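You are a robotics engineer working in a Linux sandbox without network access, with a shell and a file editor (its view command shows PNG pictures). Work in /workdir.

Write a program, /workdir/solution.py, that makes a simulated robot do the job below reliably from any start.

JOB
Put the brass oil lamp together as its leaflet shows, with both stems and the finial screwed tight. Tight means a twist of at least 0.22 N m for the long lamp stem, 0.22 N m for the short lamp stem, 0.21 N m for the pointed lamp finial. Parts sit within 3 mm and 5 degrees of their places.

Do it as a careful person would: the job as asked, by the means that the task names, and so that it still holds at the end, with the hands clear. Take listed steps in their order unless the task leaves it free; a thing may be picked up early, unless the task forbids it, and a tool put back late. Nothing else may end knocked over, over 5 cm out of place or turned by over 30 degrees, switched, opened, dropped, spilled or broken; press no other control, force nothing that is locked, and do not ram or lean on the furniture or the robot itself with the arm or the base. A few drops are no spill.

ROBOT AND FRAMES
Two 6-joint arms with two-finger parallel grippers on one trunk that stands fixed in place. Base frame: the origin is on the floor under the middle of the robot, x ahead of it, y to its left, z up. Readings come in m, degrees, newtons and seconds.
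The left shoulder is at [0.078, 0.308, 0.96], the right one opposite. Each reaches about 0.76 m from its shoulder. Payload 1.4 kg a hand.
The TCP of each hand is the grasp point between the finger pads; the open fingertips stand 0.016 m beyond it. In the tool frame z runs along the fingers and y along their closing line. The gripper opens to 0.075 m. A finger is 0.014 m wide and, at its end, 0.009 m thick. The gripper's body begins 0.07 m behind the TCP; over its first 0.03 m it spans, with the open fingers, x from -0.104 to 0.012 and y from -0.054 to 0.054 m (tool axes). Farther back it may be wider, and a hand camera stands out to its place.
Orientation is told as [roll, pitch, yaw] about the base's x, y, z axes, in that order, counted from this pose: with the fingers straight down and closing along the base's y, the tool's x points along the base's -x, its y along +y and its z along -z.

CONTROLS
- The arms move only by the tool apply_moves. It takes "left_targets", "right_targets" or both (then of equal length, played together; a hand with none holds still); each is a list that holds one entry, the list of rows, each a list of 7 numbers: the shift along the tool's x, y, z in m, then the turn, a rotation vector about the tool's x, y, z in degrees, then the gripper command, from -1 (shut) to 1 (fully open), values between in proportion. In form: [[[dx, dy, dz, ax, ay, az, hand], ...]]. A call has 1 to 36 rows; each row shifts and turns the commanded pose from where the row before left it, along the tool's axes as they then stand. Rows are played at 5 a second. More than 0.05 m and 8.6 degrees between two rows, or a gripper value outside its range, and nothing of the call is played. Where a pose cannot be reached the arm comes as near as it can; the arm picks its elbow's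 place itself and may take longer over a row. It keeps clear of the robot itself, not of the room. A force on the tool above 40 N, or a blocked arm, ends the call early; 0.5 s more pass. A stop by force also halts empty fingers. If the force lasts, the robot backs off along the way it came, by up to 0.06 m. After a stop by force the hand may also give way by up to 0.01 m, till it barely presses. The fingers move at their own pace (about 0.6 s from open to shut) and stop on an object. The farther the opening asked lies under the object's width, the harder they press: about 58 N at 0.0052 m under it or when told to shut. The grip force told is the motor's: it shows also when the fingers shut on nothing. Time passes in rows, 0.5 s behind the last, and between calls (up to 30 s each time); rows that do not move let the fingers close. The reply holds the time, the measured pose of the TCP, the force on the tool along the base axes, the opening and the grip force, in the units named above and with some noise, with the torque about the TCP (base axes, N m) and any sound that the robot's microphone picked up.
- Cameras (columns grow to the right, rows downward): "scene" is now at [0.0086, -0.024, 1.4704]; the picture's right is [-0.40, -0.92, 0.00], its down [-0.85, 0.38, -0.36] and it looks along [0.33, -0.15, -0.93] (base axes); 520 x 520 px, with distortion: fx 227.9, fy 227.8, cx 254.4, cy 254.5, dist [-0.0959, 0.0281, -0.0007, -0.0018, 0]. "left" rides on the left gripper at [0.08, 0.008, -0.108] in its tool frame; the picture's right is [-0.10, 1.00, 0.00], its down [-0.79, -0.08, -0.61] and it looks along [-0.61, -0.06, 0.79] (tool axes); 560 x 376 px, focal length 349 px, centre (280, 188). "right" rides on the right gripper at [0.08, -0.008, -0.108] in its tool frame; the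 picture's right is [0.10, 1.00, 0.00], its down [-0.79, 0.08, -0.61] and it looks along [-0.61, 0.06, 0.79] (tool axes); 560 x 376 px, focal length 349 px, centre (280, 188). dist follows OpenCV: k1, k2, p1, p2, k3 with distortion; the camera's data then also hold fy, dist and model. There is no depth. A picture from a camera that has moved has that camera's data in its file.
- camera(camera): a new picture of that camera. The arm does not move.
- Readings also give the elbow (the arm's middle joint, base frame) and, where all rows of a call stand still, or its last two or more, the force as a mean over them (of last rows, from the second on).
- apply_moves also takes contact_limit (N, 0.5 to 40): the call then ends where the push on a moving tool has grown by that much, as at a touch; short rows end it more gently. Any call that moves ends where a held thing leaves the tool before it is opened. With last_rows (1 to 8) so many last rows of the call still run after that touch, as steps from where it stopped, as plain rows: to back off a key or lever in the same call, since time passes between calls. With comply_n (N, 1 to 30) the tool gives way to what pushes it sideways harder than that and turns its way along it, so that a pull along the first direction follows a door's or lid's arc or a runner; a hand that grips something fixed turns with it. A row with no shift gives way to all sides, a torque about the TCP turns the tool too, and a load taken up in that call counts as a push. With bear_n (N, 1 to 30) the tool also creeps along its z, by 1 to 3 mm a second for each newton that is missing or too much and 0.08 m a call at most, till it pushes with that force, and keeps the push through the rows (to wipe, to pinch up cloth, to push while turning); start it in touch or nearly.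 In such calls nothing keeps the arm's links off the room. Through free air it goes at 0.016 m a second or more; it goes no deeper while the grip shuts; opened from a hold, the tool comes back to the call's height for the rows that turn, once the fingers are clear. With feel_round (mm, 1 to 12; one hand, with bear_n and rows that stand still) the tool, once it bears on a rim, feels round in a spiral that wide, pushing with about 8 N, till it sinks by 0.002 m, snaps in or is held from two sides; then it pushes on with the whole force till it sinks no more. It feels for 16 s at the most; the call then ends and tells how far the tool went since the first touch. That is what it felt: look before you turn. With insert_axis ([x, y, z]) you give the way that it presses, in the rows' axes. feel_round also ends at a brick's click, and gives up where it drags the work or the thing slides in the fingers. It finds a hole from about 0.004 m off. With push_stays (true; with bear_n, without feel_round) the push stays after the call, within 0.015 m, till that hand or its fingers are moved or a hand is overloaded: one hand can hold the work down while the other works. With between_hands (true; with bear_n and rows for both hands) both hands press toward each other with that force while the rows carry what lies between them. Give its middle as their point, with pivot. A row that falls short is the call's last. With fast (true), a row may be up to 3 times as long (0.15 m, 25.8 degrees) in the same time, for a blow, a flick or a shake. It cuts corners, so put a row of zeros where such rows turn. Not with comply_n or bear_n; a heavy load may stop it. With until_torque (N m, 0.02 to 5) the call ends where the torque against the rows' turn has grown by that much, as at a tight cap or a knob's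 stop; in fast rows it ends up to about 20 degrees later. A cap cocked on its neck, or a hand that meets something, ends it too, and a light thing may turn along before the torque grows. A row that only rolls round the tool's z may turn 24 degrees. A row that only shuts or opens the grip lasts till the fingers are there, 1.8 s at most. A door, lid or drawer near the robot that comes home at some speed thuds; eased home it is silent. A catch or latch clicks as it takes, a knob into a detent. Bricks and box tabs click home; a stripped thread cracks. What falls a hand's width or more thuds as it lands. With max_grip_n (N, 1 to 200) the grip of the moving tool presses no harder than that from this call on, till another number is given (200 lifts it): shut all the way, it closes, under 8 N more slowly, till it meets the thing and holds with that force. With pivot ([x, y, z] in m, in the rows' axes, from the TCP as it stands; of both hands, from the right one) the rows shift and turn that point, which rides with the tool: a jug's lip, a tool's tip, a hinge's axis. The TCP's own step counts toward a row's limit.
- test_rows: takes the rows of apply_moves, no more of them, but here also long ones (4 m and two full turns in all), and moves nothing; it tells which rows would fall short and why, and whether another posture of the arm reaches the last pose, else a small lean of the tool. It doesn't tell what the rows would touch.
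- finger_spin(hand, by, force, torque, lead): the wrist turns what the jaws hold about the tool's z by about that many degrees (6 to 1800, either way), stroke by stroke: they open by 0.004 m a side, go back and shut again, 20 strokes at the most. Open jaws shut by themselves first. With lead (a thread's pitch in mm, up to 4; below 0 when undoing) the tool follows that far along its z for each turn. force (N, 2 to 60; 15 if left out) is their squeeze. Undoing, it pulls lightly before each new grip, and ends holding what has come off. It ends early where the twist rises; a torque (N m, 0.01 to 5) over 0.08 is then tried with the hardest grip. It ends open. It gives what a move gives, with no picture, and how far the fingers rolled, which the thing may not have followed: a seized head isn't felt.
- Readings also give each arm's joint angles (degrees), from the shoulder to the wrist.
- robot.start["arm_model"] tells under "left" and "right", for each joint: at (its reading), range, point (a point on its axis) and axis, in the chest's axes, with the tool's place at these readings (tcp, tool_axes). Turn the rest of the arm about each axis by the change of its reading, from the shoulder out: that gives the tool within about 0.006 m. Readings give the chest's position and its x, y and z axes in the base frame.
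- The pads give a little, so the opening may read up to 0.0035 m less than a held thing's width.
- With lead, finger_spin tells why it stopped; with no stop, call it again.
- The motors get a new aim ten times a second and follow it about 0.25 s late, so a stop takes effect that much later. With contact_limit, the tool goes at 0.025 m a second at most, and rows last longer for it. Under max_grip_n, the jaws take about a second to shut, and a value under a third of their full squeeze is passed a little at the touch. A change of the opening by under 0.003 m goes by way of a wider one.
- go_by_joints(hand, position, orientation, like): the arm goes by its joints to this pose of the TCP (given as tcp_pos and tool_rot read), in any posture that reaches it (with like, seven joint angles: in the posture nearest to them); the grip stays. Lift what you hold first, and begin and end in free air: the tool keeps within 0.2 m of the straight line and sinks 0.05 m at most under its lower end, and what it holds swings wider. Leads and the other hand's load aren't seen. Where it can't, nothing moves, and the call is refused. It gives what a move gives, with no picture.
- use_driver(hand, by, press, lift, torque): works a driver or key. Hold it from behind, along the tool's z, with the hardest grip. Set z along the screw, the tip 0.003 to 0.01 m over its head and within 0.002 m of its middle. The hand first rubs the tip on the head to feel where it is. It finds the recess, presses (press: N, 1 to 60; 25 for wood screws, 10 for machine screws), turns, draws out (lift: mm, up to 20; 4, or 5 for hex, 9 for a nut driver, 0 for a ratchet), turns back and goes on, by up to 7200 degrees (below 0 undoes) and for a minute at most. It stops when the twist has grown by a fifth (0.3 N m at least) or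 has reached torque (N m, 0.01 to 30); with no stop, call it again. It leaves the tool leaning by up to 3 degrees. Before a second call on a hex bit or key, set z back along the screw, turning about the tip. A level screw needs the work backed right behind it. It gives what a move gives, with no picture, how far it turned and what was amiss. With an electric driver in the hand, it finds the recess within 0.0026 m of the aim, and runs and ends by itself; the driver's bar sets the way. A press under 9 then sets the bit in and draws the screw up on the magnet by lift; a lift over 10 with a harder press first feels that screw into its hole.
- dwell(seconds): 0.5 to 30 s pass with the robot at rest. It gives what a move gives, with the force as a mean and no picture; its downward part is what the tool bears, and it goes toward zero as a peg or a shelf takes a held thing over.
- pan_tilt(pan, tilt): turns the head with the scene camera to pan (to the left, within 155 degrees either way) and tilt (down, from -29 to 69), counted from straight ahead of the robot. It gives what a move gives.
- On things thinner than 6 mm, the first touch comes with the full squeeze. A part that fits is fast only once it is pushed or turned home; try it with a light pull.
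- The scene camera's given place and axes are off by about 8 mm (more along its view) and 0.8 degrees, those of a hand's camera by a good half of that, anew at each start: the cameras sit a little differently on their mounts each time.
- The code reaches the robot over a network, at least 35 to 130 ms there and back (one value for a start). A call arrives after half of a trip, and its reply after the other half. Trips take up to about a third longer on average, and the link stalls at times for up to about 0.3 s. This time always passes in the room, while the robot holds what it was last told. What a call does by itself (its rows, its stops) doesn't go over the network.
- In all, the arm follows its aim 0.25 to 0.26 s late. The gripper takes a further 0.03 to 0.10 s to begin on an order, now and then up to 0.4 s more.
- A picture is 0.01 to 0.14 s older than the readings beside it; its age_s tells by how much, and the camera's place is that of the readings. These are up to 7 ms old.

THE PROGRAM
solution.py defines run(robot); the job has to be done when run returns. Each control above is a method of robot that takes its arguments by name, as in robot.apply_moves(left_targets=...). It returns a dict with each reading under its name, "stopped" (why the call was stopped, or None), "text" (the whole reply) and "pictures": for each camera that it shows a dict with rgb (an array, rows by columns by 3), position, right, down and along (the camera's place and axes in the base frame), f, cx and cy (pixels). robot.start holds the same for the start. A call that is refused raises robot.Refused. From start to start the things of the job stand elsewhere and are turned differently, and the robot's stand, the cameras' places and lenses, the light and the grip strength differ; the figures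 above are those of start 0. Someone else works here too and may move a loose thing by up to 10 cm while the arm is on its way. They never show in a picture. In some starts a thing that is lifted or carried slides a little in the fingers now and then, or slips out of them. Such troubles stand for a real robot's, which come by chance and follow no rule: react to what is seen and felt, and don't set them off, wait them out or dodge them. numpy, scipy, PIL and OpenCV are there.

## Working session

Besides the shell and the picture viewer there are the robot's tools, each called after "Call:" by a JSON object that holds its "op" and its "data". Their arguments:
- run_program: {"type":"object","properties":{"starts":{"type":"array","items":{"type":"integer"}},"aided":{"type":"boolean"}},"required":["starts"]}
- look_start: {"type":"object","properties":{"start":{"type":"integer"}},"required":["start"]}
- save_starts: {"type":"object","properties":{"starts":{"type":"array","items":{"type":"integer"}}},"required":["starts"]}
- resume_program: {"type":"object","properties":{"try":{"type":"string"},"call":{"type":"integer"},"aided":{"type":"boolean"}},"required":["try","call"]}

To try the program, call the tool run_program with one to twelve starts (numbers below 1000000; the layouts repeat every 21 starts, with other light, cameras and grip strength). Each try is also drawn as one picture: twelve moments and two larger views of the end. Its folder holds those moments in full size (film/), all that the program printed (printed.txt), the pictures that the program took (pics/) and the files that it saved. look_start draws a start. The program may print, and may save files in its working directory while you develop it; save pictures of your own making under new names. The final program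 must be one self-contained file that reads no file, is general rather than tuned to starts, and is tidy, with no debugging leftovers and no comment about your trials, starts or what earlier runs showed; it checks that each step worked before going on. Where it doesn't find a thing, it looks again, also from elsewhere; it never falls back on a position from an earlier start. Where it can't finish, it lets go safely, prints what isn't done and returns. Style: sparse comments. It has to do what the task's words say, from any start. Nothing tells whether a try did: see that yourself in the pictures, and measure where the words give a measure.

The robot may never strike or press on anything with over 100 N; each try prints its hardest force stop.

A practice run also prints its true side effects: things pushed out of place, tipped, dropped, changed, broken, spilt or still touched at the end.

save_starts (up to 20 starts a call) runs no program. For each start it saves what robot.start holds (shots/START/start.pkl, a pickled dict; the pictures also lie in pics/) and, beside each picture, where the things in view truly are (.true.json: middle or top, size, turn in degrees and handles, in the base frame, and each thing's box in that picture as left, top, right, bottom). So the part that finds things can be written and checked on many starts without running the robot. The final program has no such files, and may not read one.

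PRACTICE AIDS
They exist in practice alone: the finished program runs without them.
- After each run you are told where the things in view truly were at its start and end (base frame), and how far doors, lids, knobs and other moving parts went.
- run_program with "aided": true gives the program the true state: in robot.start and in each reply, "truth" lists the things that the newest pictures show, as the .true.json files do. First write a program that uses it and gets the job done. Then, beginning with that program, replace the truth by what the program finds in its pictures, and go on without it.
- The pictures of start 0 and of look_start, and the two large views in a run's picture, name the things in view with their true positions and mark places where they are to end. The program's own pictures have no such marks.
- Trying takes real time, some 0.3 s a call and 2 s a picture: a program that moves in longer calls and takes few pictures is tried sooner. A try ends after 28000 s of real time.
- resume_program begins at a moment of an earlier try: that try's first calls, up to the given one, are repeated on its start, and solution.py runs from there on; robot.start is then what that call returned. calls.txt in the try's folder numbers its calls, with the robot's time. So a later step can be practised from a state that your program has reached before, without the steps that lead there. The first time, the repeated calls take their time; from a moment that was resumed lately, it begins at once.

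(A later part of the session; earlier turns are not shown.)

Call:
{"op": "run_program", "data": {"starts": [0]}}

```text
start 0: the program ran to its end; ended at 13 s after 14 calls; force stops 0; side effects: none; picture: runs/007_start0/film.png
truly, at the start (base frame, m): lamp foot middle [0.428, -0.098, 0.773], turned -47.0 degrees; round drip dish middle [0.667, -0.116, 0.744], turned -44.0 degrees; ribbed lamp bead middle [0.567, 0.025, 0.745], turned 0.0 degrees; spouted oil dish middle [0.574, -0.291, 0.745], turned -67.0 degrees; long lamp stem middle [0.349, 0.032, 0.79], turned 133.0 degrees; short lamp stem middle [0.3, -0.039, 0.777], turned -137.0 degrees; pointed lamp finial middle [0.468, -0.249, 0.762], turned 125.0 degrees; red sweet box tuck flap middle [0.271, 0.49, 0.731], turned to -0.0 degrees (shut 90.0, open 0.0); red sweet box lid middle [0.21, 0.429, 0.731], turned to -0.0 degrees (shut 90.0, open 0.0); red sweet box right lid wing middle [0.285, 0.354, 0.731], turned to 0.0 degrees (shut 90.0, open 0.0); red sweet box back wall middle [0.146, 0.365, 0.731], turned to -0.0 degrees (shut 90.0, open 0.0); red sweet box right back ear middle [0.227, 0.282, 0.731], turned to 0.0 degrees (shut 90.0, open 0.0); red sweet box right outer wall middle [0.17, 0.211, 0.731], turned to -0.0 degrees (shut 90.0, open 0.0); red sweet box right wall top middle [0.196, 0.186, 0.731], turned to 0.0 degrees (shut 90.0, open 0.0); red sweet box right inner wall middle [0.221, 0.161, 0.731], turned to 0.0 degrees (shut 90.0, open 0.0); red sweet box left inner wall middle [-0.058, 0.44, 0.731], turned to 0.0 degrees (shut 90.0, open 0.0)
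truly, at the end (base frame, m): lamp foot middle [0.428, -0.098, 0.773], turned -47.0 degrees; round drip dish middle [0.667, -0.116, 0.744], turned -44.0 degrees; ribbed lamp bead middle [0.567, 0.025, 0.745], turned 0.0 degrees; spouted oil dish middle [0.574, -0.291, 0.745], turned -67.0 degrees; long lamp stem middle [0.349, 0.032, 0.79], turned 133.0 degrees; short lamp stem middle [0.3, -0.039, 0.777], turned -137.0 degrees; pointed lamp finial middle [0.468, -0.249, 0.762], turned 125.0 degrees; red sweet box right inner wall middle [0.221, 0.161, 0.731], turned to 0.0 degrees (shut 90.0, open 0.0); red sweet box right wall top middle [0.196, 0.186, 0.731], turned to 0.0 degrees (shut 90.0, open 0.0); red sweet box right outer wall middle [0.17, 0.211, 0.731], turned to -0.0 degrees (shut 90.0, open 0.0); red sweet box right back ear middle [0.227, 0.282, 0.731], turned to 0.0 degrees (shut 90.0, open 0.0); red sweet box right lid wing middle [0.285, 0.354, 0.731], turned to 0.0 degrees (shut 90.0, open 0.0); red sweet box back wall middle [0.146, 0.365, 0.731], turned to -0.0 degrees (shut 90.0, open 0.0); leaflet middle [0.682, 0.131, 0.863], turned -46.0 degrees; red sweet box lid middle [0.21, 0.429, 0.731], turned to -0.0 degrees (shut 90.0, open 0.0)
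truly, parts that move: red sweet box tuck flap turns from 90 (shut) to 0 (open) degrees: -0 at the start, -0 to -0 on the way, -0 at the end; red sweet box lid turns from 90 (shut) to 0 (open) degrees: -0 at the start, -0 to -0 on the way, -0 at the end; red sweet box right lid wing turns from 90 (shut) to 0 (open) degrees: 0 at the start, 0 to 0 on the way, 0 at the end; red sweet box back wall turns from 90 (shut) to 0 (open) degrees: -0 at the start, -0 to -0 on the way, -0 at the end; red sweet box right back ear turns from 90 (shut) to 0 (open) degrees: 0 at the start, 0 to 0 on the way, 0 at the end; red sweet box right outer wall turns from 90 (shut) to 0 (open) degrees: -0 at the start, -0 to -0 on the way, -0 at the end; red sweet box right wall top turns from 90 (shut) to 0 (open) degrees: 0 at the start, 0 to 0 on the way, 0 at the end; red sweet box right inner wall turns from 90 (shut) to 0 (open) degrees: 0 at the start, 0 to 0 on the way, 0 at the end
```

```bash
cd /workdir; ls; ls dev runs; wc -l dev/*.py; cat dev/vision.py
```

```text
dev
pics
runs
shots
solution.py
start0
dev:
build.py
calib.pkl
calib2.pkl
cam.py
kin.py
mont.py
motion.py
rect.py
shapes.py
sheet.py
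sheet0.png
sheet1.png
sheet2.png
sheet3.png
t1.py
t2.py
t3.py
t4.py
t5.py
t6.py
t7.py
t8.py
v.png
vision.py
x_collect.py
x_grip.py

runs:
003_start0
004_start0
005_start0
006_start0
006_start10
006_start20
006_start3
007_start0
    7 dev/build.py
   17 dev/cam.py
   38 dev/kin.py
   16 dev/mont.py
   60 dev/motion.py
   24 dev/rect.py
   12 dev/shapes.py
   16 dev/sheet.py
   44 dev/t1.py
   29 dev/t2.py
   65 dev/t3.py
   35 dev/t4.py
   24 dev/t5.py
   25 dev/t6.py
   69 dev/t7.py
   15 dev/t8.py
  192 dev/vision.py
   37 dev/x_collect.py
   10 dev/x_grip.py
  735 total
import cv2
import numpy as np
from scipy.spatial.transform import Rotation

UP = np.array([0.0, 0.0, 1.0])


def unit(v):
    v = np.asarray(v, float)
    return v / np.maximum(np.linalg.norm(v, axis=-1, keepdims=True), 1e-12)


def turn(rotvec):
    return Rotation.from_rotvec(rotvec).as_matrix()


def frame(axis, toward):
    """Axes with z along axis and x on the side of toward."""
    x = toward - axis * (toward @ axis)
    if np.linalg.norm(x) < 1e-6:
        x = np.cross(axis, [0.6, 0.8, 0.1])
    x = unit(x)
    return np.column_stack([x, np.cross(axis, x), axis])


class Shape:
    """A turned part, given by its outline (radius, height) in mm from the bottom up."""

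    def __init__(self, name, outline, seat=None, hole=False):
        self.name = name
        pts = np.array(outline, float) / 1000
        self.rh = np.vstack([[0, pts[0, 1]], pts, [0, pts[-1, 1]]])
        self.radius = pts[:, 0].max()
        self.height = pts[-1, 1]
        self.seat = self.height if seat is None else seat / 1000
        self.hole = hole

    def contour(self, eye, step):
        """Points and tangents where the view from eye = (distance, height) grazes the part."""
        a, b = self.rh[:-1], self.rh[1:]
        d = b - a
        across = d[:, 1] * eye[0]
        across = np.where(np.abs(across) < 1e-12, 1e-12, across)
        c = (d[:, 1] * a[:, 0] + d[:, 0] * (eye[1] - a[:, 1])) / across
        phi = np.arccos(np.clip(c, -1, 1))
        out = []
        for k in range(len(d)):
            length = np.hypot(*d[k])
            if abs(c[k]) < 1 and length > 0.8 * step:
                n = max(1, int(length / step))
                s = (np.arange(n) + 0.5) / n
                out.append(np.c_[a[k] + s[:, None] * d[k], np.full(n, phi[k]), np.tile(d[k] / length, (n, 1)),
                                 np.zeros(n), k + s])
            if k and d[k - 1, 0] * d[k, 1] - d[k - 1, 1] * d[k, 0] > 0:
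                n = int(a[k, 0] * abs(phi[k] - phi[k - 1]) / step + 0.5)
                if n:
                    s = (np.arange(n) + 0.5) / n
                    out.append(np.c_[np.tile(a[k], (n, 1)), phi[k - 1] + s * (phi[k] - phi[k - 1]),
                                     np.zeros((n, 2)), np.ones(n), np.full(n, float(k))])
        if not out:
            return np.zeros((0, 3)), np.zeros((0, 3)), np.zeros(0)
        out = np.vstack(out)
        out = np.vstack([out, out * [1, 1, -1, 1, 1, 1, 1]])
        r, h, phi, dr, dh, arc, where = out.T
        cs, sn = np.cos(phi), np.sin(phi)
        return np.c_[r * cs, r * sn, h], np.c_[dr * cs - arc * sn, dr * sn + arc * cs, dh], where


class Body:
    """A shape at a place: base is the middle of its underside."""

    def __init__(self, shape, base, axis=UP):
        self.shape, self.base, self.axis = shape, np.array(base, float), unit(axis)

    def at(self, height):
        return self.base + self.axis * height

    def moved(self, R, t):
        return Body(self.shape, R @ self.base + t, R @ self.axis)


class View:
    """A picture with its camera's pose and a map of how brassy each pixel is."""

    RING = np.c_[np.cos(np.arange(40) * np.pi / 20), np.sin(np.arange(40) * np.pi / 20)]

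    def __init__(self, pic):
        self.rgb = pic['rgb'].astype(np.float32)
        self.h, self.w = self.rgb.shape[:2]
        self.eye = np.array(pic['position'], float)
        self.R = Rotation.from_matrix(np.array([pic['right'], pic['down'], pic['along']]).T).as_matrix()
        self.f = float(pic['f'])
        self.K = np.array([[self.f, 0, pic['cx'] - 0.5], [0, pic.get('fy', self.f), pic['cy'] - 0.5], [0, 0, 1]])
        self.dist = np.array(pic['dist'], float) if 'dist' in pic else None
        red, green, blue = cv2.split(cv2.GaussianBlur(self.rgb, (0, 0), 0.6))
        ratio = np.log((np.minimum(red, green) + 4) / (blue + 4))
        self.brass = np.clip((ratio - np.percentile(ratio, 35) - 0.15) / 0.5, 0, 1).astype(np.float32)
        self.tone = np.sqrt(cv2.GaussianBlur(self.rgb, (0, 0), 0.5) + 20)

    def project(self, points):
        c = (np.atleast_2d(points) - self.eye) @ self.R
        xy = c[:, :2] / np.maximum(c[:, 2:], 0.01)
        if self.dist is not None:
            k1, k2, p1, p2, k3 = self.dist
            x, y = xy.T
            r2 = x * x + y * y
            g = 1 + r2 * (k1 + r2 * (k2 + r2 * k3))
            xy = np.c_[x * g + 2 * p1 * x * y + p2 * (r2 + 2 * x * x), y * g + p1 * (r2 + 2 * y * y) + 2 * p2 * x * y]
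        return xy * np.diag(self.K)[:2] + self.K[:2, 2]

    def rays(self, pixels):
        xy = cv2.undistortPoints(np.array(pixels, float).reshape(-1, 1, 2), self.K, self.dist).reshape(-1, 2)
        return unit(np.c_[xy, np.ones(len(xy))] @ self.R.T)

    def on_level(self, pixels, z):
        rays = self.rays(pixels)
        return self.eye + rays * (z - self.eye[2]) / np.minimum(rays[:, 2:], -1e-3)

    def inside(self, pixels, margin=0):
        u, v = pixels[..., 0], pixels[..., 1]
        return (u >= margin) & (v >= margin) & (u <= self.w - 1 - margin) & (v <= self.h - 1 - margin)

    def sample(self, image, pixels):
        pixels = pixels.astype(np.float32)
        return cv2.remap(image, pixels[..., 0], pixels[..., 1], cv2.INTER_LINEAR, borderMode=cv2.BORDER_REPLICATE)

    def mask(self, bodies):
        image = np.zeros((self.h, self.w), np.uint8)
        for body in bodies:
            rh = body.shape.rh[1:-1]
            ring = self.RING @ frame(body.axis, self.eye - body.base)[:, :2].T
            pts = (body.base + rh[:, None, 1:] * body.axis + rh[:, None, :1] * ring).reshape(-1, 3)
            if ((pts - self.eye) @ self.R[:, 2]).max() < 0.02:
                continue
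            px = np.round(np.clip(self.project(pts), -3000, 3000) * 16).astype(np.int32)
            n = len(ring)
            for k in range(len(rh) - 1):
                cv2.fillConvexPoly(image, cv2.convexHull(px[k * n:(k + 2) * n]), 1, cv2.LINE_8, 4)
        return image

    def outline(self, body, cover, step=2.5):
        """Points of the body's silhouette that border on no modelled brass, with pixels and outward normals."""
        axes = frame(body.axis, self.eye - body.base)
        eye = (self.eye - body.base) @ axes
        depth = np.linalg.norm(self.eye - body.at(body.shape.height / 2))
        pts, tangents, where = body.shape.contour((eye[0], eye[2]), step * depth / self.f)
        if not len(pts):
            return pts, np.zeros((0, 2)), np.zeros((0, 2)), where
        pts, tangents = body.base + pts @ axes.T, tangents @ axes.T
        px = self.project(pts)
        along = unit(self.project(pts + 1e-4 * tangents) - px)
        normals = np.c_[along[:, 1], -along[:, 0]]
        probes = np.round(px[:, None] + np.array([-2.0, 2.0])[None, :, None] * normals[:, None]).astype(int)
        ok = self.inside(px, 4) & ((pts - self.eye) @ self.R[:, 2] > 0.03)
        probes[~ok] = 0
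        filled = cover[probes[..., 1], probes[..., 0]]
        normals[filled[:, 1] > 0] *= -1
        ok &= filled[:, 0] != filled[:, 1]
        return pts[ok], px[ok], normals[ok], where[ok]

    def edges(self, px, normals, reach):
        """Offsets along the normals to the nearest border of brass, and whether one was found."""
        s = np.arange(-reach - 2.5, reach + 2.6, 0.5)
        line = px[:, None] + s[None, :, None] * normals[:, None]
        side = np.c_[normals[:, 1], -normals[:, 0]][:, None] * 0.8
        tone = sum(self.sample(self.tone, line + k * side) for k in (-1, 0, 1)) / 3
        brass = self.sample(self.brass, line)
        slope = np.linalg.norm(tone[:, 5:-3] - tone[:, 3:-5], axis=2)
        drop = brass[:, :-10] - brass[:, 10:]
        s = s[5:-5]
        peak = (slope[:, 1:-1] >= slope[:, :-2]) & (slope[:, 1:-1] >= slope[:, 2:])
        score = peak * np.sqrt(slope[:, 1:-1]) * drop * (drop > 0.3) * (1 - brass[:, 10:]) / (1 + (s / reach) ** 2)
        score *= self.inside(line[:, 5:-5], 2)
        best = score.argmax(axis=1)
        rows = np.arange(len(px))
        left, mid, right = (slope[rows, best + k] for k in range(3))
        shift = 0.25 * (left - right) / np.minimum(left - 2 * mid + right, -1e-6)
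        return s[best] + np.clip(shift, -0.25, 0.25), score[rows, best] > 0.1

    def planes(self, body, cover, reach):
        """Silhouette points, each with the plane of sight through the edge found near it, scaled to pixels."""
        pts, px, normals, where = self.outline(body, cover)
        if not len(pts):
            return pts, pts, where, 0
        offset, ok = self.edges(px, normals, reach)
        if not ok.any():
            return pts[ok], pts[ok], where[ok], len(ok)
        found, normals = (px + offset[:, None] * normals)[ok], normals[ok]
        ray = self.rays(found)
        m = unit(np.cross(ray, self.rays(found + np.c_[normals[:, 1], -normals[:, 0]])))
        per_pixel = np.sum(m * self.rays(found + normals), axis=1) * np.linalg.norm(pts[ok] - self.eye, axis=1)
        return pts[ok], m / per_pixel[:, None], where[ok], len(ok)
```

```bash
cd /workdir; cat dev/motion.py dev/shapes.py dev/build.py dev/x_grip.py dev/mont.py
```

```text
from vision import *

TOOL_DOWN = np.diag([-1.0, 1.0, -1.0])
TOOL_AHEAD = np.array([[0.0, 0, 1], [0, 1, 0], [-1, 0, 0]])
WRIST = np.array([-0.044, 0.0, -0.1663])
UPPER_ARM, FOREARM, FOREARM_BEND, WRIST_LINK = 0.264, 0.2522, 76.24, 0.074
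JOINTS = [0, 1, 3, 4, 5, 6]


def attitude(yaw, lean, roll=0.0):
    """Tool axes with the fingers leaning from straight down toward the heading yaw."""
    return Rotation.from_euler('xyz', [roll, -lean, yaw], degrees=True).as_matrix() @ TOOL_DOWN


def rotvec(R):
    return Rotation.from_matrix(R).as_rotvec()


def angle(a, b):
    return np.degrees(np.arccos(np.clip(unit(a) @ unit(b), -1, 1)))


def heading(v):
    return np.degrees(np.arctan2(v[1], v[0]))


class Kinematics:
    def __init__(self, model, chest):
        self.base = np.array([*model['point'][0][:2], 0.0]) + chest
        self.side = np.sign(model['axis'][0][2])
        self.low, self.high = np.array(model['range'], float)[JOINTS].T

    def solve(self, p, R):
        """Joint angles, their least distance from a limit (below 0 if out of reach), and the arm's corners."""
        wrist = p + R @ WRIST
        yaw = np.arctan2(*(wrist - self.base)[1::-1])
        out = np.array([np.cos(yaw), np.sin(yaw), 0])
        local = np.array([out, np.cross(UP, out), UP]) @ R @ TOOL_AHEAD.T
        pitch = np.arctan2(-local[2, 0], local[0, 0])
        swing = np.arcsin(np.clip(local[1, 0], -1, 1))
        roll = np.arctan2(-local[1, 2], local[1, 1])
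        shoulder = self.base + 0.02 * out
        knuckle = wrist - WRIST_LINK * (np.cos(pitch) * out - np.sin(pitch) * UP)
        d = knuckle - shoulder
        span = np.linalg.norm(d)
        bend = np.arccos(np.clip((span ** 2 - UPPER_ARM ** 2 - FOREARM ** 2) / (2 * UPPER_ARM * FOREARM), -1, 1))
        lift = np.arctan2(d @ out, d[2]) - np.arctan2(FOREARM * np.sin(bend), UPPER_ARM + FOREARM * np.cos(bend))
        elbow = shoulder + UPPER_ARM * (np.sin(lift) * out + np.cos(lift) * UP)
        yaw, lift, bend, pitch, swing, roll = np.degrees([yaw, lift, bend, pitch, swing, roll])
        fold = bend + 90 - FOREARM_BEND
        q = np.array([self.side * yaw, lift, fold, pitch - lift - fold + 90, 90 - self.side * swing, self.side * roll])
        slack = min((q - self.low).min(), (self.high - q).min(), (UPPER_ARM + FOREARM - 0.006 - span) * 1000)
        return q, slack, np.array([shoulder, elbow, knuckle, wrist])


def between(p0, R0, p1, R1, step, turn_step):
    """Poses on the straight way from one pose to another, the first left out."""
    w = rotvec(R1 @ R0.T)
    n = int(max(np.linalg.norm(p1 - p0) / step, np.degrees(np.linalg.norm(w)) / turn_step, 1e-9) + 1 - 1e-10)
    return [(p0 + (p1 - p0) * k / n, turn(w * k / n) @ R0) for k in range(1, n + 1)]
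from vision import Shape
PROF={
'foot':[(66,0),(66,6),(64,8),(58,10),(56,16),(53,19),(27,30),(17,41),(21,43),(21,46),(3.6,46),(3.6,85),(2.8,86)],
'drip':[(44,0),(68,11),(68,13),(15,13),(15,26.5),(13.5,28)],
'long':[(17,0),(17,11),(12,16),(13,34),(14.5,38.5),(13.2,43),(12,64),(17,69),(17,78),(3.6,78),(3.6,119),(2.8,120)],
'bead':[(16,0),(22,4),(25,10),(25,20),(22,25),(16,30)],
'short':[(17,0),(17,11),(12,16),(14.5,26),(13.3,30),(12,38),(17,43),(17,52),(3.6,52),(3.6,93),(2.8,94)],
'oil':[(28,0),(45,16),(45,18),(15,18),(15,28.5),(13.5,30)],
'finial':[(16,0),(16,11),(9,17),(13.5,25),(14.5,30),(13,36),(6,50),(1.2,64)],
}
NAMES={'lamp foot':'foot','round drip dish':'drip','long lamp stem':'long','ribbed lamp bead':'bead','short lamp stem':'short','spouted oil dish':'oil','pointed lamp finial':'finial'}
SH={k:Shape(k,v) for k,v in PROF.items()}
import sys,re
out=[]
for f in sys.argv[1:]:
    t=open('/workdir/dev/'+f).read()
    t=re.sub(r'^from (vision|motion|shapes|parts|hands|job|finder|track) import .*\n','',t,flags=re.M)
    out.append(t.strip('\n'))
open('/workdir/solution.py','w').write('\n\n\n'.join(out)+'\n')
import pickle
def run(robot):
    def go(h,p,R):
        return robot.go_by_joints(hand=h,position=list(p),orientation=Rotation.from_matrix(R@TOOL_DOWN).as_euler('xyz',degrees=True).tolist())
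    log=[]
    go('left',[0.22,0.13,1.03],attitude(-55,52))
    robot.apply_moves(left_targets=[[[0,0,0,0,0,0,1]]])
    for p,R in (([0.40,-0.03,0.93],attitude(35,50)),([0.36,-0.06,0.90],attitude(35,20)),([0.33,-0.08,0.92],attitude(110,20)),([0.33,-0.08,0.92],attitude(-45,25))):
        r=go('right',p,R);r=robot.dwell(seconds=0.5);log.append((r,robot.camera(camera='left')['pictures']['left']))
    pickle.dump(log,open('log.pkl','wb'))
import sys, cv2, numpy as np
def mont(files,cols=2,scale=1.0,rot=True,out='/workdir/dev/v.png',gain=1.0):
    ims=[]
    for f in files:
        im=cv2.imread(f) if isinstance(f,str) else f
        if rot and im.shape[0]!=im.shape[1]: im=cv2.rotate(im,cv2.ROTATE_180)
        im=cv2.resize(im,None,fx=scale,fy=scale,interpolation=cv2.INTER_CUBIC)
        im=np.clip(im*gain,0,255).astype(np.uint8)
        if isinstance(f,str): cv2.putText(im,f.split('/')[-1][:-4],(3,14),0,0.5,(0,255,255),1)
        ims.append(im)
    h=max(i.shape[0] for i in ims);w=max(i.shape[1] for i in ims)
    ims=[np.pad(i,((0,h-i.shape[0]),(0,w-i.shape[1]),(0,0))) for i in ims]
    while len(ims)%cols: ims.append(np.zeros_like(ims[0]))
    cv2.imwrite(out,np.vstack([np.hstack(ims[i:i+cols]) for i in range(0,len(ims),cols)]))
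if __name__=='__main__':
    mont(sys.argv[3:],int(sys.argv[1]),float(sys.argv[2]),gain=1.4)
```

```bash
cd /workdir; cat dev/t1.py dev/t4.py dev/t5.py dev/t7.py dev/x_collect.py; ls runs/007_start0 runs/007_start0/pics; python3 dev/mont.py 2 1.3 runs/007_start0/pics/*left*.png
```

```text
import pickle,json,time
from vision import *
from shapes import *
from rect import pics
from mont import mont
def truth(s):
    return {NAMES[t['name']]:Body(SH[NAMES[t['name']]],[*t['centre'][:2],0.73]) for t in json.load(open(f'/workdir/shots/{s}/pics/000_scene.true.json'))['things'] if t['name'] in NAMES}
def fit_cam(v,bodies,reaches=(25,25,15,15,8,8,4,4,3,3),sp=0.01,sr=0.06):
    e0,R0=v.eye.copy(),v.R.copy()
    for reach in reaches:
        cover=v.mask(bodies)
        res=[v.planes(b,cover,reach) for b in bodies]
        P=np.vstack([r[0] for r in res]);M=np.vstack([r[1] for r in res])
        if len(P)<10: return 0,9,None
        r=np.sum(M*(P-v.eye),1)
        J=-np.c_[M,np.cross(P-v.eye,M)]
        x=np.zeros(6);x0=np.r_[v.eye-e0,Rotation.from_matrix(v.R@R0.T).as_rotvec()]
        W0=np.diag([1/sp**2]*3+[1/sr**2]*3)*reach
        for it in range(5):
            w=1/(1+((r+J@x)/(reach/(6 if it else 2)))**2)
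            H=J.T@(J*w[:,None])+W0
            x=np.linalg.solve(H,-J.T@(w*r)-W0@x0)
        v.eye=v.eye+x[:3];v.R=turn(x[3:])@v.R
    e=r+J@x
    return len(P),np.median(np.abs(e)),H
def draw(v,bodies,scale=1,gain=1.4,reach=3):
    im=cv2.resize(np.clip(v.rgb[:,:,::-1]*gain,0,255).astype(np.uint8),None,fx=scale,fy=scale,interpolation=cv2.INTER_CUBIC)
    cover=v.mask(bodies)
    for b in bodies:
        pts,px,n,_=v.outline(b,cover)
        if not len(pts): continue
        off,ok=v.edges(px,n,reach)
        for p,o,k in zip(px,off,ok):
            q=np.round((p+0.5)*scale-0.5).astype(int)
            cv2.circle(im,tuple(map(int,q)),int(scale>=2),(0,255,0) if k and abs(o)<0.8 else ((255,255,0) if k else (0,0,255)),-1)
    return im
if __name__=='__main__':
    B=list(truth(0).values());ims=[]
    for p in pics:
        v=View(p);e0,R0=v.eye.copy(),v.R.copy();t=time.time()
        n,e,H=fit_cam(v,B)
        print(n,round(e,2),((v.eye-e0)*1000).round(1),Rotation.from_matrix(v.R@R0.T).as_rotvec(degrees=True).round(2),round(time.time()-t,2))
        ims.append(draw(v,B,1.5))
    mont([ims[i] for i in (0,2,4,6,8,10)],2,1.0)
import pickle,sys
from motion import *
np.set_printoptions(precision=2,suppress=True,linewidth=190)
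data,pos,PROF=pickle.load(open('calib2.pkl','rb'))
def axes(k,p,R):
    q,_,c=k.solve(p,R);sh,el,kn,wr=c
    out=unit((wr-k.base)*[1,1,0]);side=np.cross(UP,out);link=unit(wr-kn)
    return q,np.array([k.base,sh,el,kn,wr,wr]),np.array([UP,side,side,side,np.cross(link,side),R[:,2]])
G={}
for d in data:
    if d['h'] is None: continue
    st=pickle.load(open(f"../shots/{d['s']}/start.pkl",'rb'));h=d['h']
    k=Kinematics(st['arm_model'][h],np.array([0,0,0.96]));r=d['r']
    Rs=Rotation.from_matrix(np.array(st['arm_model'][h]['tool_axes']).T).as_matrix();v=View(st['pictures'][h])
    R=d['R0']@v.R.T@Rs;p=d['e0']-R@Rs.T@(v.eye-np.array(st[h+'_tcp_pos']))
    q,P,A=axes(k,p,R)
    y=np.r_[(d['eye']-d['e0'])*1000,np.degrees(rotvec(d['R']@d['R0'].T))]
    Jq=np.vstack([np.cross(A,d['e0']-P).T*1000*np.pi/180,A.T])
    Jc=np.zeros((6,6));Jc[:3,:3]=R;Jc[3:,3:]=R
    # gravity torques
    ms=[((P[1]+P[2])/2,1.2,2),((P[2]+P[3])/2,1.0,3),((P[3]+P[4])/2,0.45,4),(P[4],0.4,5),(p+R@[-0.03,0,-0.09],0.7,6)]
    tau=np.array([sum(A[j]@np.cross(c-P[j],[0,0,-9.81*m]) for c,m,n in ms if j<n) for j in range(6)])
    sg=np.array([k.side,1,1,1,-k.side,k.side])
    S=np.diag([1e-3]*3+[np.pi/180]*3);C=np.linalg.inv(S@d['H']@S)*4+np.diag([0.2**2]*3+[0.04**2]*3)
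    G.setdefault((d['s'],h),[]).append(dict(y=y,Jq=Jq,Jc=Jc,tau=tau,q=q*sg,W=np.linalg.cholesky(np.linalg.inv(C)).T,e0=d['e0']))
for key,L in G.items():
    for i,d in enumerate(L): d['dir']=np.sign(d['q']-L[i-1]['q']) if i else np.zeros(6)
    Y=np.array([d['y'] for d in L]);print(key,'raw mean',Y.mean(0),'sd',Y.std(0))
    for name,f in (('off',lambda d:[d['Jq'],d['Jc']]),('tau',lambda d:[d['Jq'],d['Jc'],(d['Jq']*d['tau'])[:,1:]]),('dir',lambda d:[d['Jq'],d['Jc'],(d['Jq']*d['tau'])[:,1:],d['Jq']*d['dir']]),
       ('base',lambda d:[d['Jq'],d['Jc'],(d['Jq']*d['tau'])[:,1:],np.eye(6)[:,:3]])):
        X=[np.hstack(f(d)) for d in L];n=X[0].shape[1]
        pr=np.r_[[2]*6,[4]*3,[0.5]*3,[3]*(n-12)]
        x=np.linalg.lstsq(np.vstack([d['W']@a for d,a in zip(L,X)]+[np.diag(1/pr)]),np.r_[np.concatenate([d['W']@d['y'] for d in L]),np.zeros(n)],rcond=None)[0]
        E=np.array([d['y']-a@x for d,a in zip(L,X)]);chi=np.mean([(d['W']@e)**2 for d,e in zip(L,E)])
        print('   ',name,'chi',round(chi,2),E.std(0),'|',x[:6],x[6:12],x[12:])
import io,contextlib
with contextlib.redirect_stdout(io.StringIO()):
    exec(open('t4.py').read().replace("e0=d['e0']))","e0=d['e0'],P=P,A=A,R0=d['R0'],eye=d['eye'],Rc=d['R'],Rt=R,k=k,p=p))"))
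def model(d,x):
    dq=np.radians(x[:6]+x[18:24]*d['tau']+x[24:30]*d['dir'])
    L=np.array([unit(d['P'][2]-d['P'][1]),unit(d['P'][3]-d['P'][2]),unit(d['P'][4]-d['P'][3]),d['A'][1]]).T
    e=d['e0']+d['Rt']@x[6:9]/1000;R=turn(d['Rt']@np.radians(x[9:12]))@d['R0']
    e=e+L@x[30:34]/1000
    for j in range(5,-1,-1):
        T=turn(d['A'][j]*dq[j]);e=d['P'][j]+T@(e-d['P'][j]);R=T@R
    T=turn(np.radians(x[15:18]));e=d['P'][0]+T@(e-d['P'][0])+x[12:15]/1000;R=T@R
    Jt=np.vstack([np.cross(np.eye(3),e-d['P'][0]).T*1000*np.pi/180,np.eye(3)])
    J=np.hstack([d['Jq'],d['Jc'],np.eye(6)[:,:3],Jt,d['Jq']*d['tau'],d['Jq']*d['dir'],np.vstack([L,np.zeros((3,4))])])
    return np.r_[(d['eye']-e)*1000,np.degrees(rotvec(d['Rc']@R.T))],J
for key,L in G.items():
  for use in ((0,0,0,0,1),(1,1,0,0,1),(1,1,1,0,1),(1,1,1,0,0),(1,1,1,1,1)):
    u=np.array(use)+1e-4
    pr=np.r_[[3]*6,[6]*3,[0.5]*3,[8*u[4]]*3,u[2],u[2],0.01,[0.4*u[0]]*6,[0.2*u[1]]*6,[3*u[3]]*4];x=np.zeros(len(pr))
    for it in range(8):
        res=[model(d,x) for d in L]
        r=np.concatenate([d['W']@a[0] for d,a in zip(L,res)]);J=np.vstack([d['W']@a[1] for d,a in zip(L,res)]);w=1/(1+(r/2)**2) if it>2 else r*0+1
        x=x+np.linalg.solve(J.T@(J*w[:,None])+np.diag(1/pr**2),J.T@(w*r)-x/pr**2)
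    E=np.array([a[0] for a in res])
    print(key,use,'chi',round(np.mean(r**2),2),np.median(np.abs(E),0)*1.48,*(('\n   off',x[:6],'cam',x[6:12],'base',x[12:17],'\n   tau',x[19:24],'dir',x[24:30],'len',x[30:]) if use[3] else ()))
import io,contextlib
with contextlib.redirect_stdout(io.StringIO()): exec(open('t6.py').read())
# outline of a finger: outer base, outer kink, outer tip, inner tip, inner kink, inner top
F=np.array([[7,23.6,-55.5],[7,7.1,-13.7],[7,2.2,11.4],[5,0,13],[-5,0,10],[-33,0,-43]],float);F0=F.copy()
SEG=[(0,1,24),(1,2,16),(2,3,2),(3,4,6),(4,5,24)]
def meas(v,o,reach):
    out=[]
    for side in (-1,1):
        V=(F*[1,side,1]+[0,side*o*500,0])/1000
        mid=v.project(V).mean(0)
        for a,b,n in SEG:
            s=(np.arange(n)+1)/(n+1) if n>2 else np.array([0.3,0.6])
            if o<0.01 and a>=3: continue
            P=V[a]+s[:,None]*(V[b]-V[a]);px=v.project(P);t=unit(px[-1]-px[0]);nm=np.array([t[1],-t[0]])*side*SG
            k=np.arange(-reach-1,reach+1.1,0.5);line=px[:,None]+k[None,:,None]*nm
            g=v.sample(v.tone,line).sum(2);sl=g[:,3:-1]-g[:,1:-3];k=k[2:-2]
            sc=sl/(1+(k/reach)**2);j=np.clip(sc.argmax(1),1,len(k)-2);i=np.arange(n)
            l,m,r=sl[i,j-1],sl[i,j],sl[i,j+1];off=k[j]+np.clip(0.25*(l-r)/np.minimum(l-2*m+r,-1e-6),-.25,.25)
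            ok=(m>0.6)&v.inside(px,3)
            f=px+off[:,None]*nm;M=unit(np.cross(v.rays(f),v.rays(f+t)));M/=(np.sum(M*v.rays(f+nm),1)*np.linalg.norm(P-v.eye,axis=1))[:,None]
            for q in np.nonzero(ok)[0]: out.append((P[q],M[q],a,b,s[q],side,px[q]))
    return out
SG=1
cam={k:[MOUNT[k[1]][0].copy(),MOUNT[k[1]][1].copy()] for k in sets}
v=sets[3,'right'][0][0];v.eye,v.R=cam[3,'right'];V=(F+[0,37.5,0])/1000;px=v.project(V);t=unit(px[1]-px[0])
SG=1 if np.array([t[1],-t[0]])@(px[0]-px.mean(0))>0 else -1;print(SG)
# coarse search over camera shifts
for k,L in sets.items():
    v,o=L[0];v.R=cam[k][1];best=-1e9;lum=cv2.GaussianBlur(v.tone.sum(2),(0,0),2)
    PP=[];NN=[]
    v.eye=cam[k][0]
    for side in (-1,1):
        V=(F*[1,side,1]+[0,side*o*500,0])/1000;p=v.project(V)
        for a,b,n in SEG:
            t=unit(p[b]-p[a]);PP+=list(V[a]+((np.arange(n)+.5)/n)[:,None]*(V[b]-V[a]));NN+=[np.array([t[1],-t[0]])*side*SG]*n
    PP,NN=np.array(PP),np.array(NN)
    g=np.stack(np.meshgrid(np.arange(-15,16,1.5),np.arange(-15,16,1.5),np.arange(-20,21,2.5)),-1).reshape(-1,3)/1000@v.R.T
    px=v.project((PP[None]-g[:,None]).reshape(-1,3)).reshape(len(g),-1,2)
    sc=np.clip(v.sample(lum,px+2*NN)-v.sample(lum,px-2*NN),-2,2).sum(1)
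    cam[k][0]=cam[k][0]+g[sc.argmax()]
for it,reach in enumerate((8,8,6,6,4,4,3,3,2,2,2,2)):
    HH=np.diag(np.full(18,1/5**2));gg=(F-F0).ravel()/25;back={};E={}
    for i in (10,13,16): HH[i,i]+=1e4
    for k,L in sets.items():
        J=[];Jc=[];r=[]
        for v,o in L:
            v.eye,v.R=cam[k]
            for P,M,a,b,s,side,_ in meas(v,o,reach):
                j=np.zeros(18);m=M*[1,side,1]/1000;j[3*a:3*a+3]=m*(1-s);j[3*b:3*b+3]=m*s
                J.append(j);Jc.append(-np.r_[M/1000,np.cross(P-v.eye,M)*np.pi/180]);r.append(M@(P-v.eye))
        J,Jc,r=map(np.array,(J,Jc,r));w=1/(1+(r/(reach/4))**2);E[k]=np.median(np.abs(r)),len(r)
        x0=np.r_[(cam[k][0]-MOUNT[k[1]][0])*1000-known.get(k,np.zeros(3)),np.degrees(rotvec(cam[k][1]@MOUNT[k[1]][1].T))]
        W=1/np.r_[[1.5 if k in known else 6]*3,[0.4]*3]**2
        A=Jc.T@(Jc*w[:,None])+np.diag(W);B=Jc.T@(J*w[:,None]);gc=Jc.T@(w*r)+W*x0
        HH+=J.T@(J*w[:,None])-B.T@np.linalg.solve(A,B);gg+=J.T@(w*r)-B.T@np.linalg.solve(A,gc);back[k]=A,B,gc
    x=-np.linalg.solve(HH,gg)*(it>0);F+=x.reshape(-1,3)
    for k,(A,B,gc) in back.items():
        c=-np.linalg.solve(A,gc+B@x);cam[k]=[cam[k][0]+c[:3]/1000,turn(np.radians(c[3:]))@cam[k][1]]
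print(F.round(1).tolist());X=[]
for k in sets:
    x=np.r_[(cam[k][0]-MOUNT[k[1]][0])*1000,np.degrees(rotvec(cam[k][1]@MOUNT[k[1]][1].T))];X.append(x)
    if k in known or E[k][0]>0.3: print(k,x,known.get(k),np.round(E[k],2))
print(np.mean(X,0),np.std(X,0),np.median([e[0] for e in E.values()]))
ims=[]
for k in ((3,'right'),(20,'right'),(5,'left'),(12,'right')):
    v,o=sets[k][-1 if k[0]!=3 else 1];im=cv2.resize((255*(v.rgb[:,:,::-1]/255)**0.55).astype(np.uint8),None,fx=1.5,fy=1.5)
    for m in meas(v,o,2): cv2.circle(im,tuple(int(a) for a in np.round((m[-1]+.5)*1.5-.5)),1,(0,255,0),-1)
    ims.append(im)
mont(ims,2,1.0)
import pickle
def run(robot):
    st=robot.start;rng=np.random.default_rng(int(abs(st['left_tcp_pos'][0])*1e4))
    kin={h:Kinematics(st['arm_model'][h],np.array(st['chest position'])) for h in ('left','right')}
    def go(h,p,R):
        return robot.go_by_joints(hand=h,position=p.tolist(),orientation=Rotation.from_matrix(R@TOOL_DOWN).as_euler('xyz',degrees=True).tolist())
    park={'left':(np.array([0.2,0.5,0.98]),attitude(50,10)),'right':(np.array([0.2,-0.5,0.98]),attitude(-50,10))}
    for h in park: go(h,*park[h])
    r=robot.camera(camera='scene')
    P={t['name']:np.array(t['centre']) for t in r['truth'] if 'lamp' in t['name'] or 'dish' in t['name']}
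    log=[r];n=np.array([.707,.707,0]);t=np.array([.707,-.707,0])
    nmax=max(p@n for p in P.values())-0.04;tmax=max(p@t for p in P.values())-0.03
    for h in ('right','left'):
        k=kin[h];cnt=0;cur=park[h]
        while cnt<24:
            c=list(P.values())[rng.integers(len(P))]+rng.normal(0,0.02,3)
            R=attitude(heading(c-k.base)+rng.uniform(-60,60),rng.uniform(-5,50),rng.uniform(-15,15))
            al=R@np.array([-0.61,0,0.79]);p=c-al*rng.uniform(0.06,0.25)+R@np.array([-0.79,0,-0.61])*rng.uniform(0,0.08)
            cam=p+R@np.array([0.08,0,-0.108])
            if min(p[2]-0.015,cam[2]-0.03)<0.875 or p@n>nmax or p@t>tmax or np.hypot(*(p-k.base)[:2])<0.24: continue
            path=between(*cur,p,R,0.03,7)
            if min(k.solve(*x)[1] for x in path)<4: continue
            rows=[]
            for x in path:
                rows.append([*(cur[1].T@(x[0]-cur[0])).tolist(),*np.degrees(rotvec(cur[1].T@x[1])).tolist(),1]);cur=x
            r=robot.apply_moves(**{h+'_targets':[rows+[[0,0,0,0,0,0,1]]*2]})
            r=robot.camera(camera=h);r['cmd']=cur;r['q']=k.solve(*cur)[0];log.append(r);cnt+=1
        go(h,*park[h])
    # the two hands look at each other
    go('right',np.array([0.36,-0.03,0.97]),attitude(45,35))
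    go('left',np.array([0.29,0.04,1.0]),attitude(-45,50))
    log.append(robot.camera(camera='left'))
    for g in (0,-0.5,-1):
        robot.apply_moves(right_targets=[[[0,0,0,0,0,0,g]]]);log.append(robot.camera(camera='right'))
    log.append(robot.camera(camera='left'))
    for r in log: r.pop('truth',None);r.pop('text',None)
    pickle.dump(log,open('log.pkl','wb'))
runs/007_start0:
calls.txt
film
film.png
log.pkl
pics
printed.txt
solution.py

runs/007_start0/pics:
000_left.json
000_left.png
000_right.json
000_right.png
000_scene.json
000_scene.png
006_left.json
006_left.png
009_left.json
009_left.png
012_left.json
012_left.png
016_left.json
016_left.png
```

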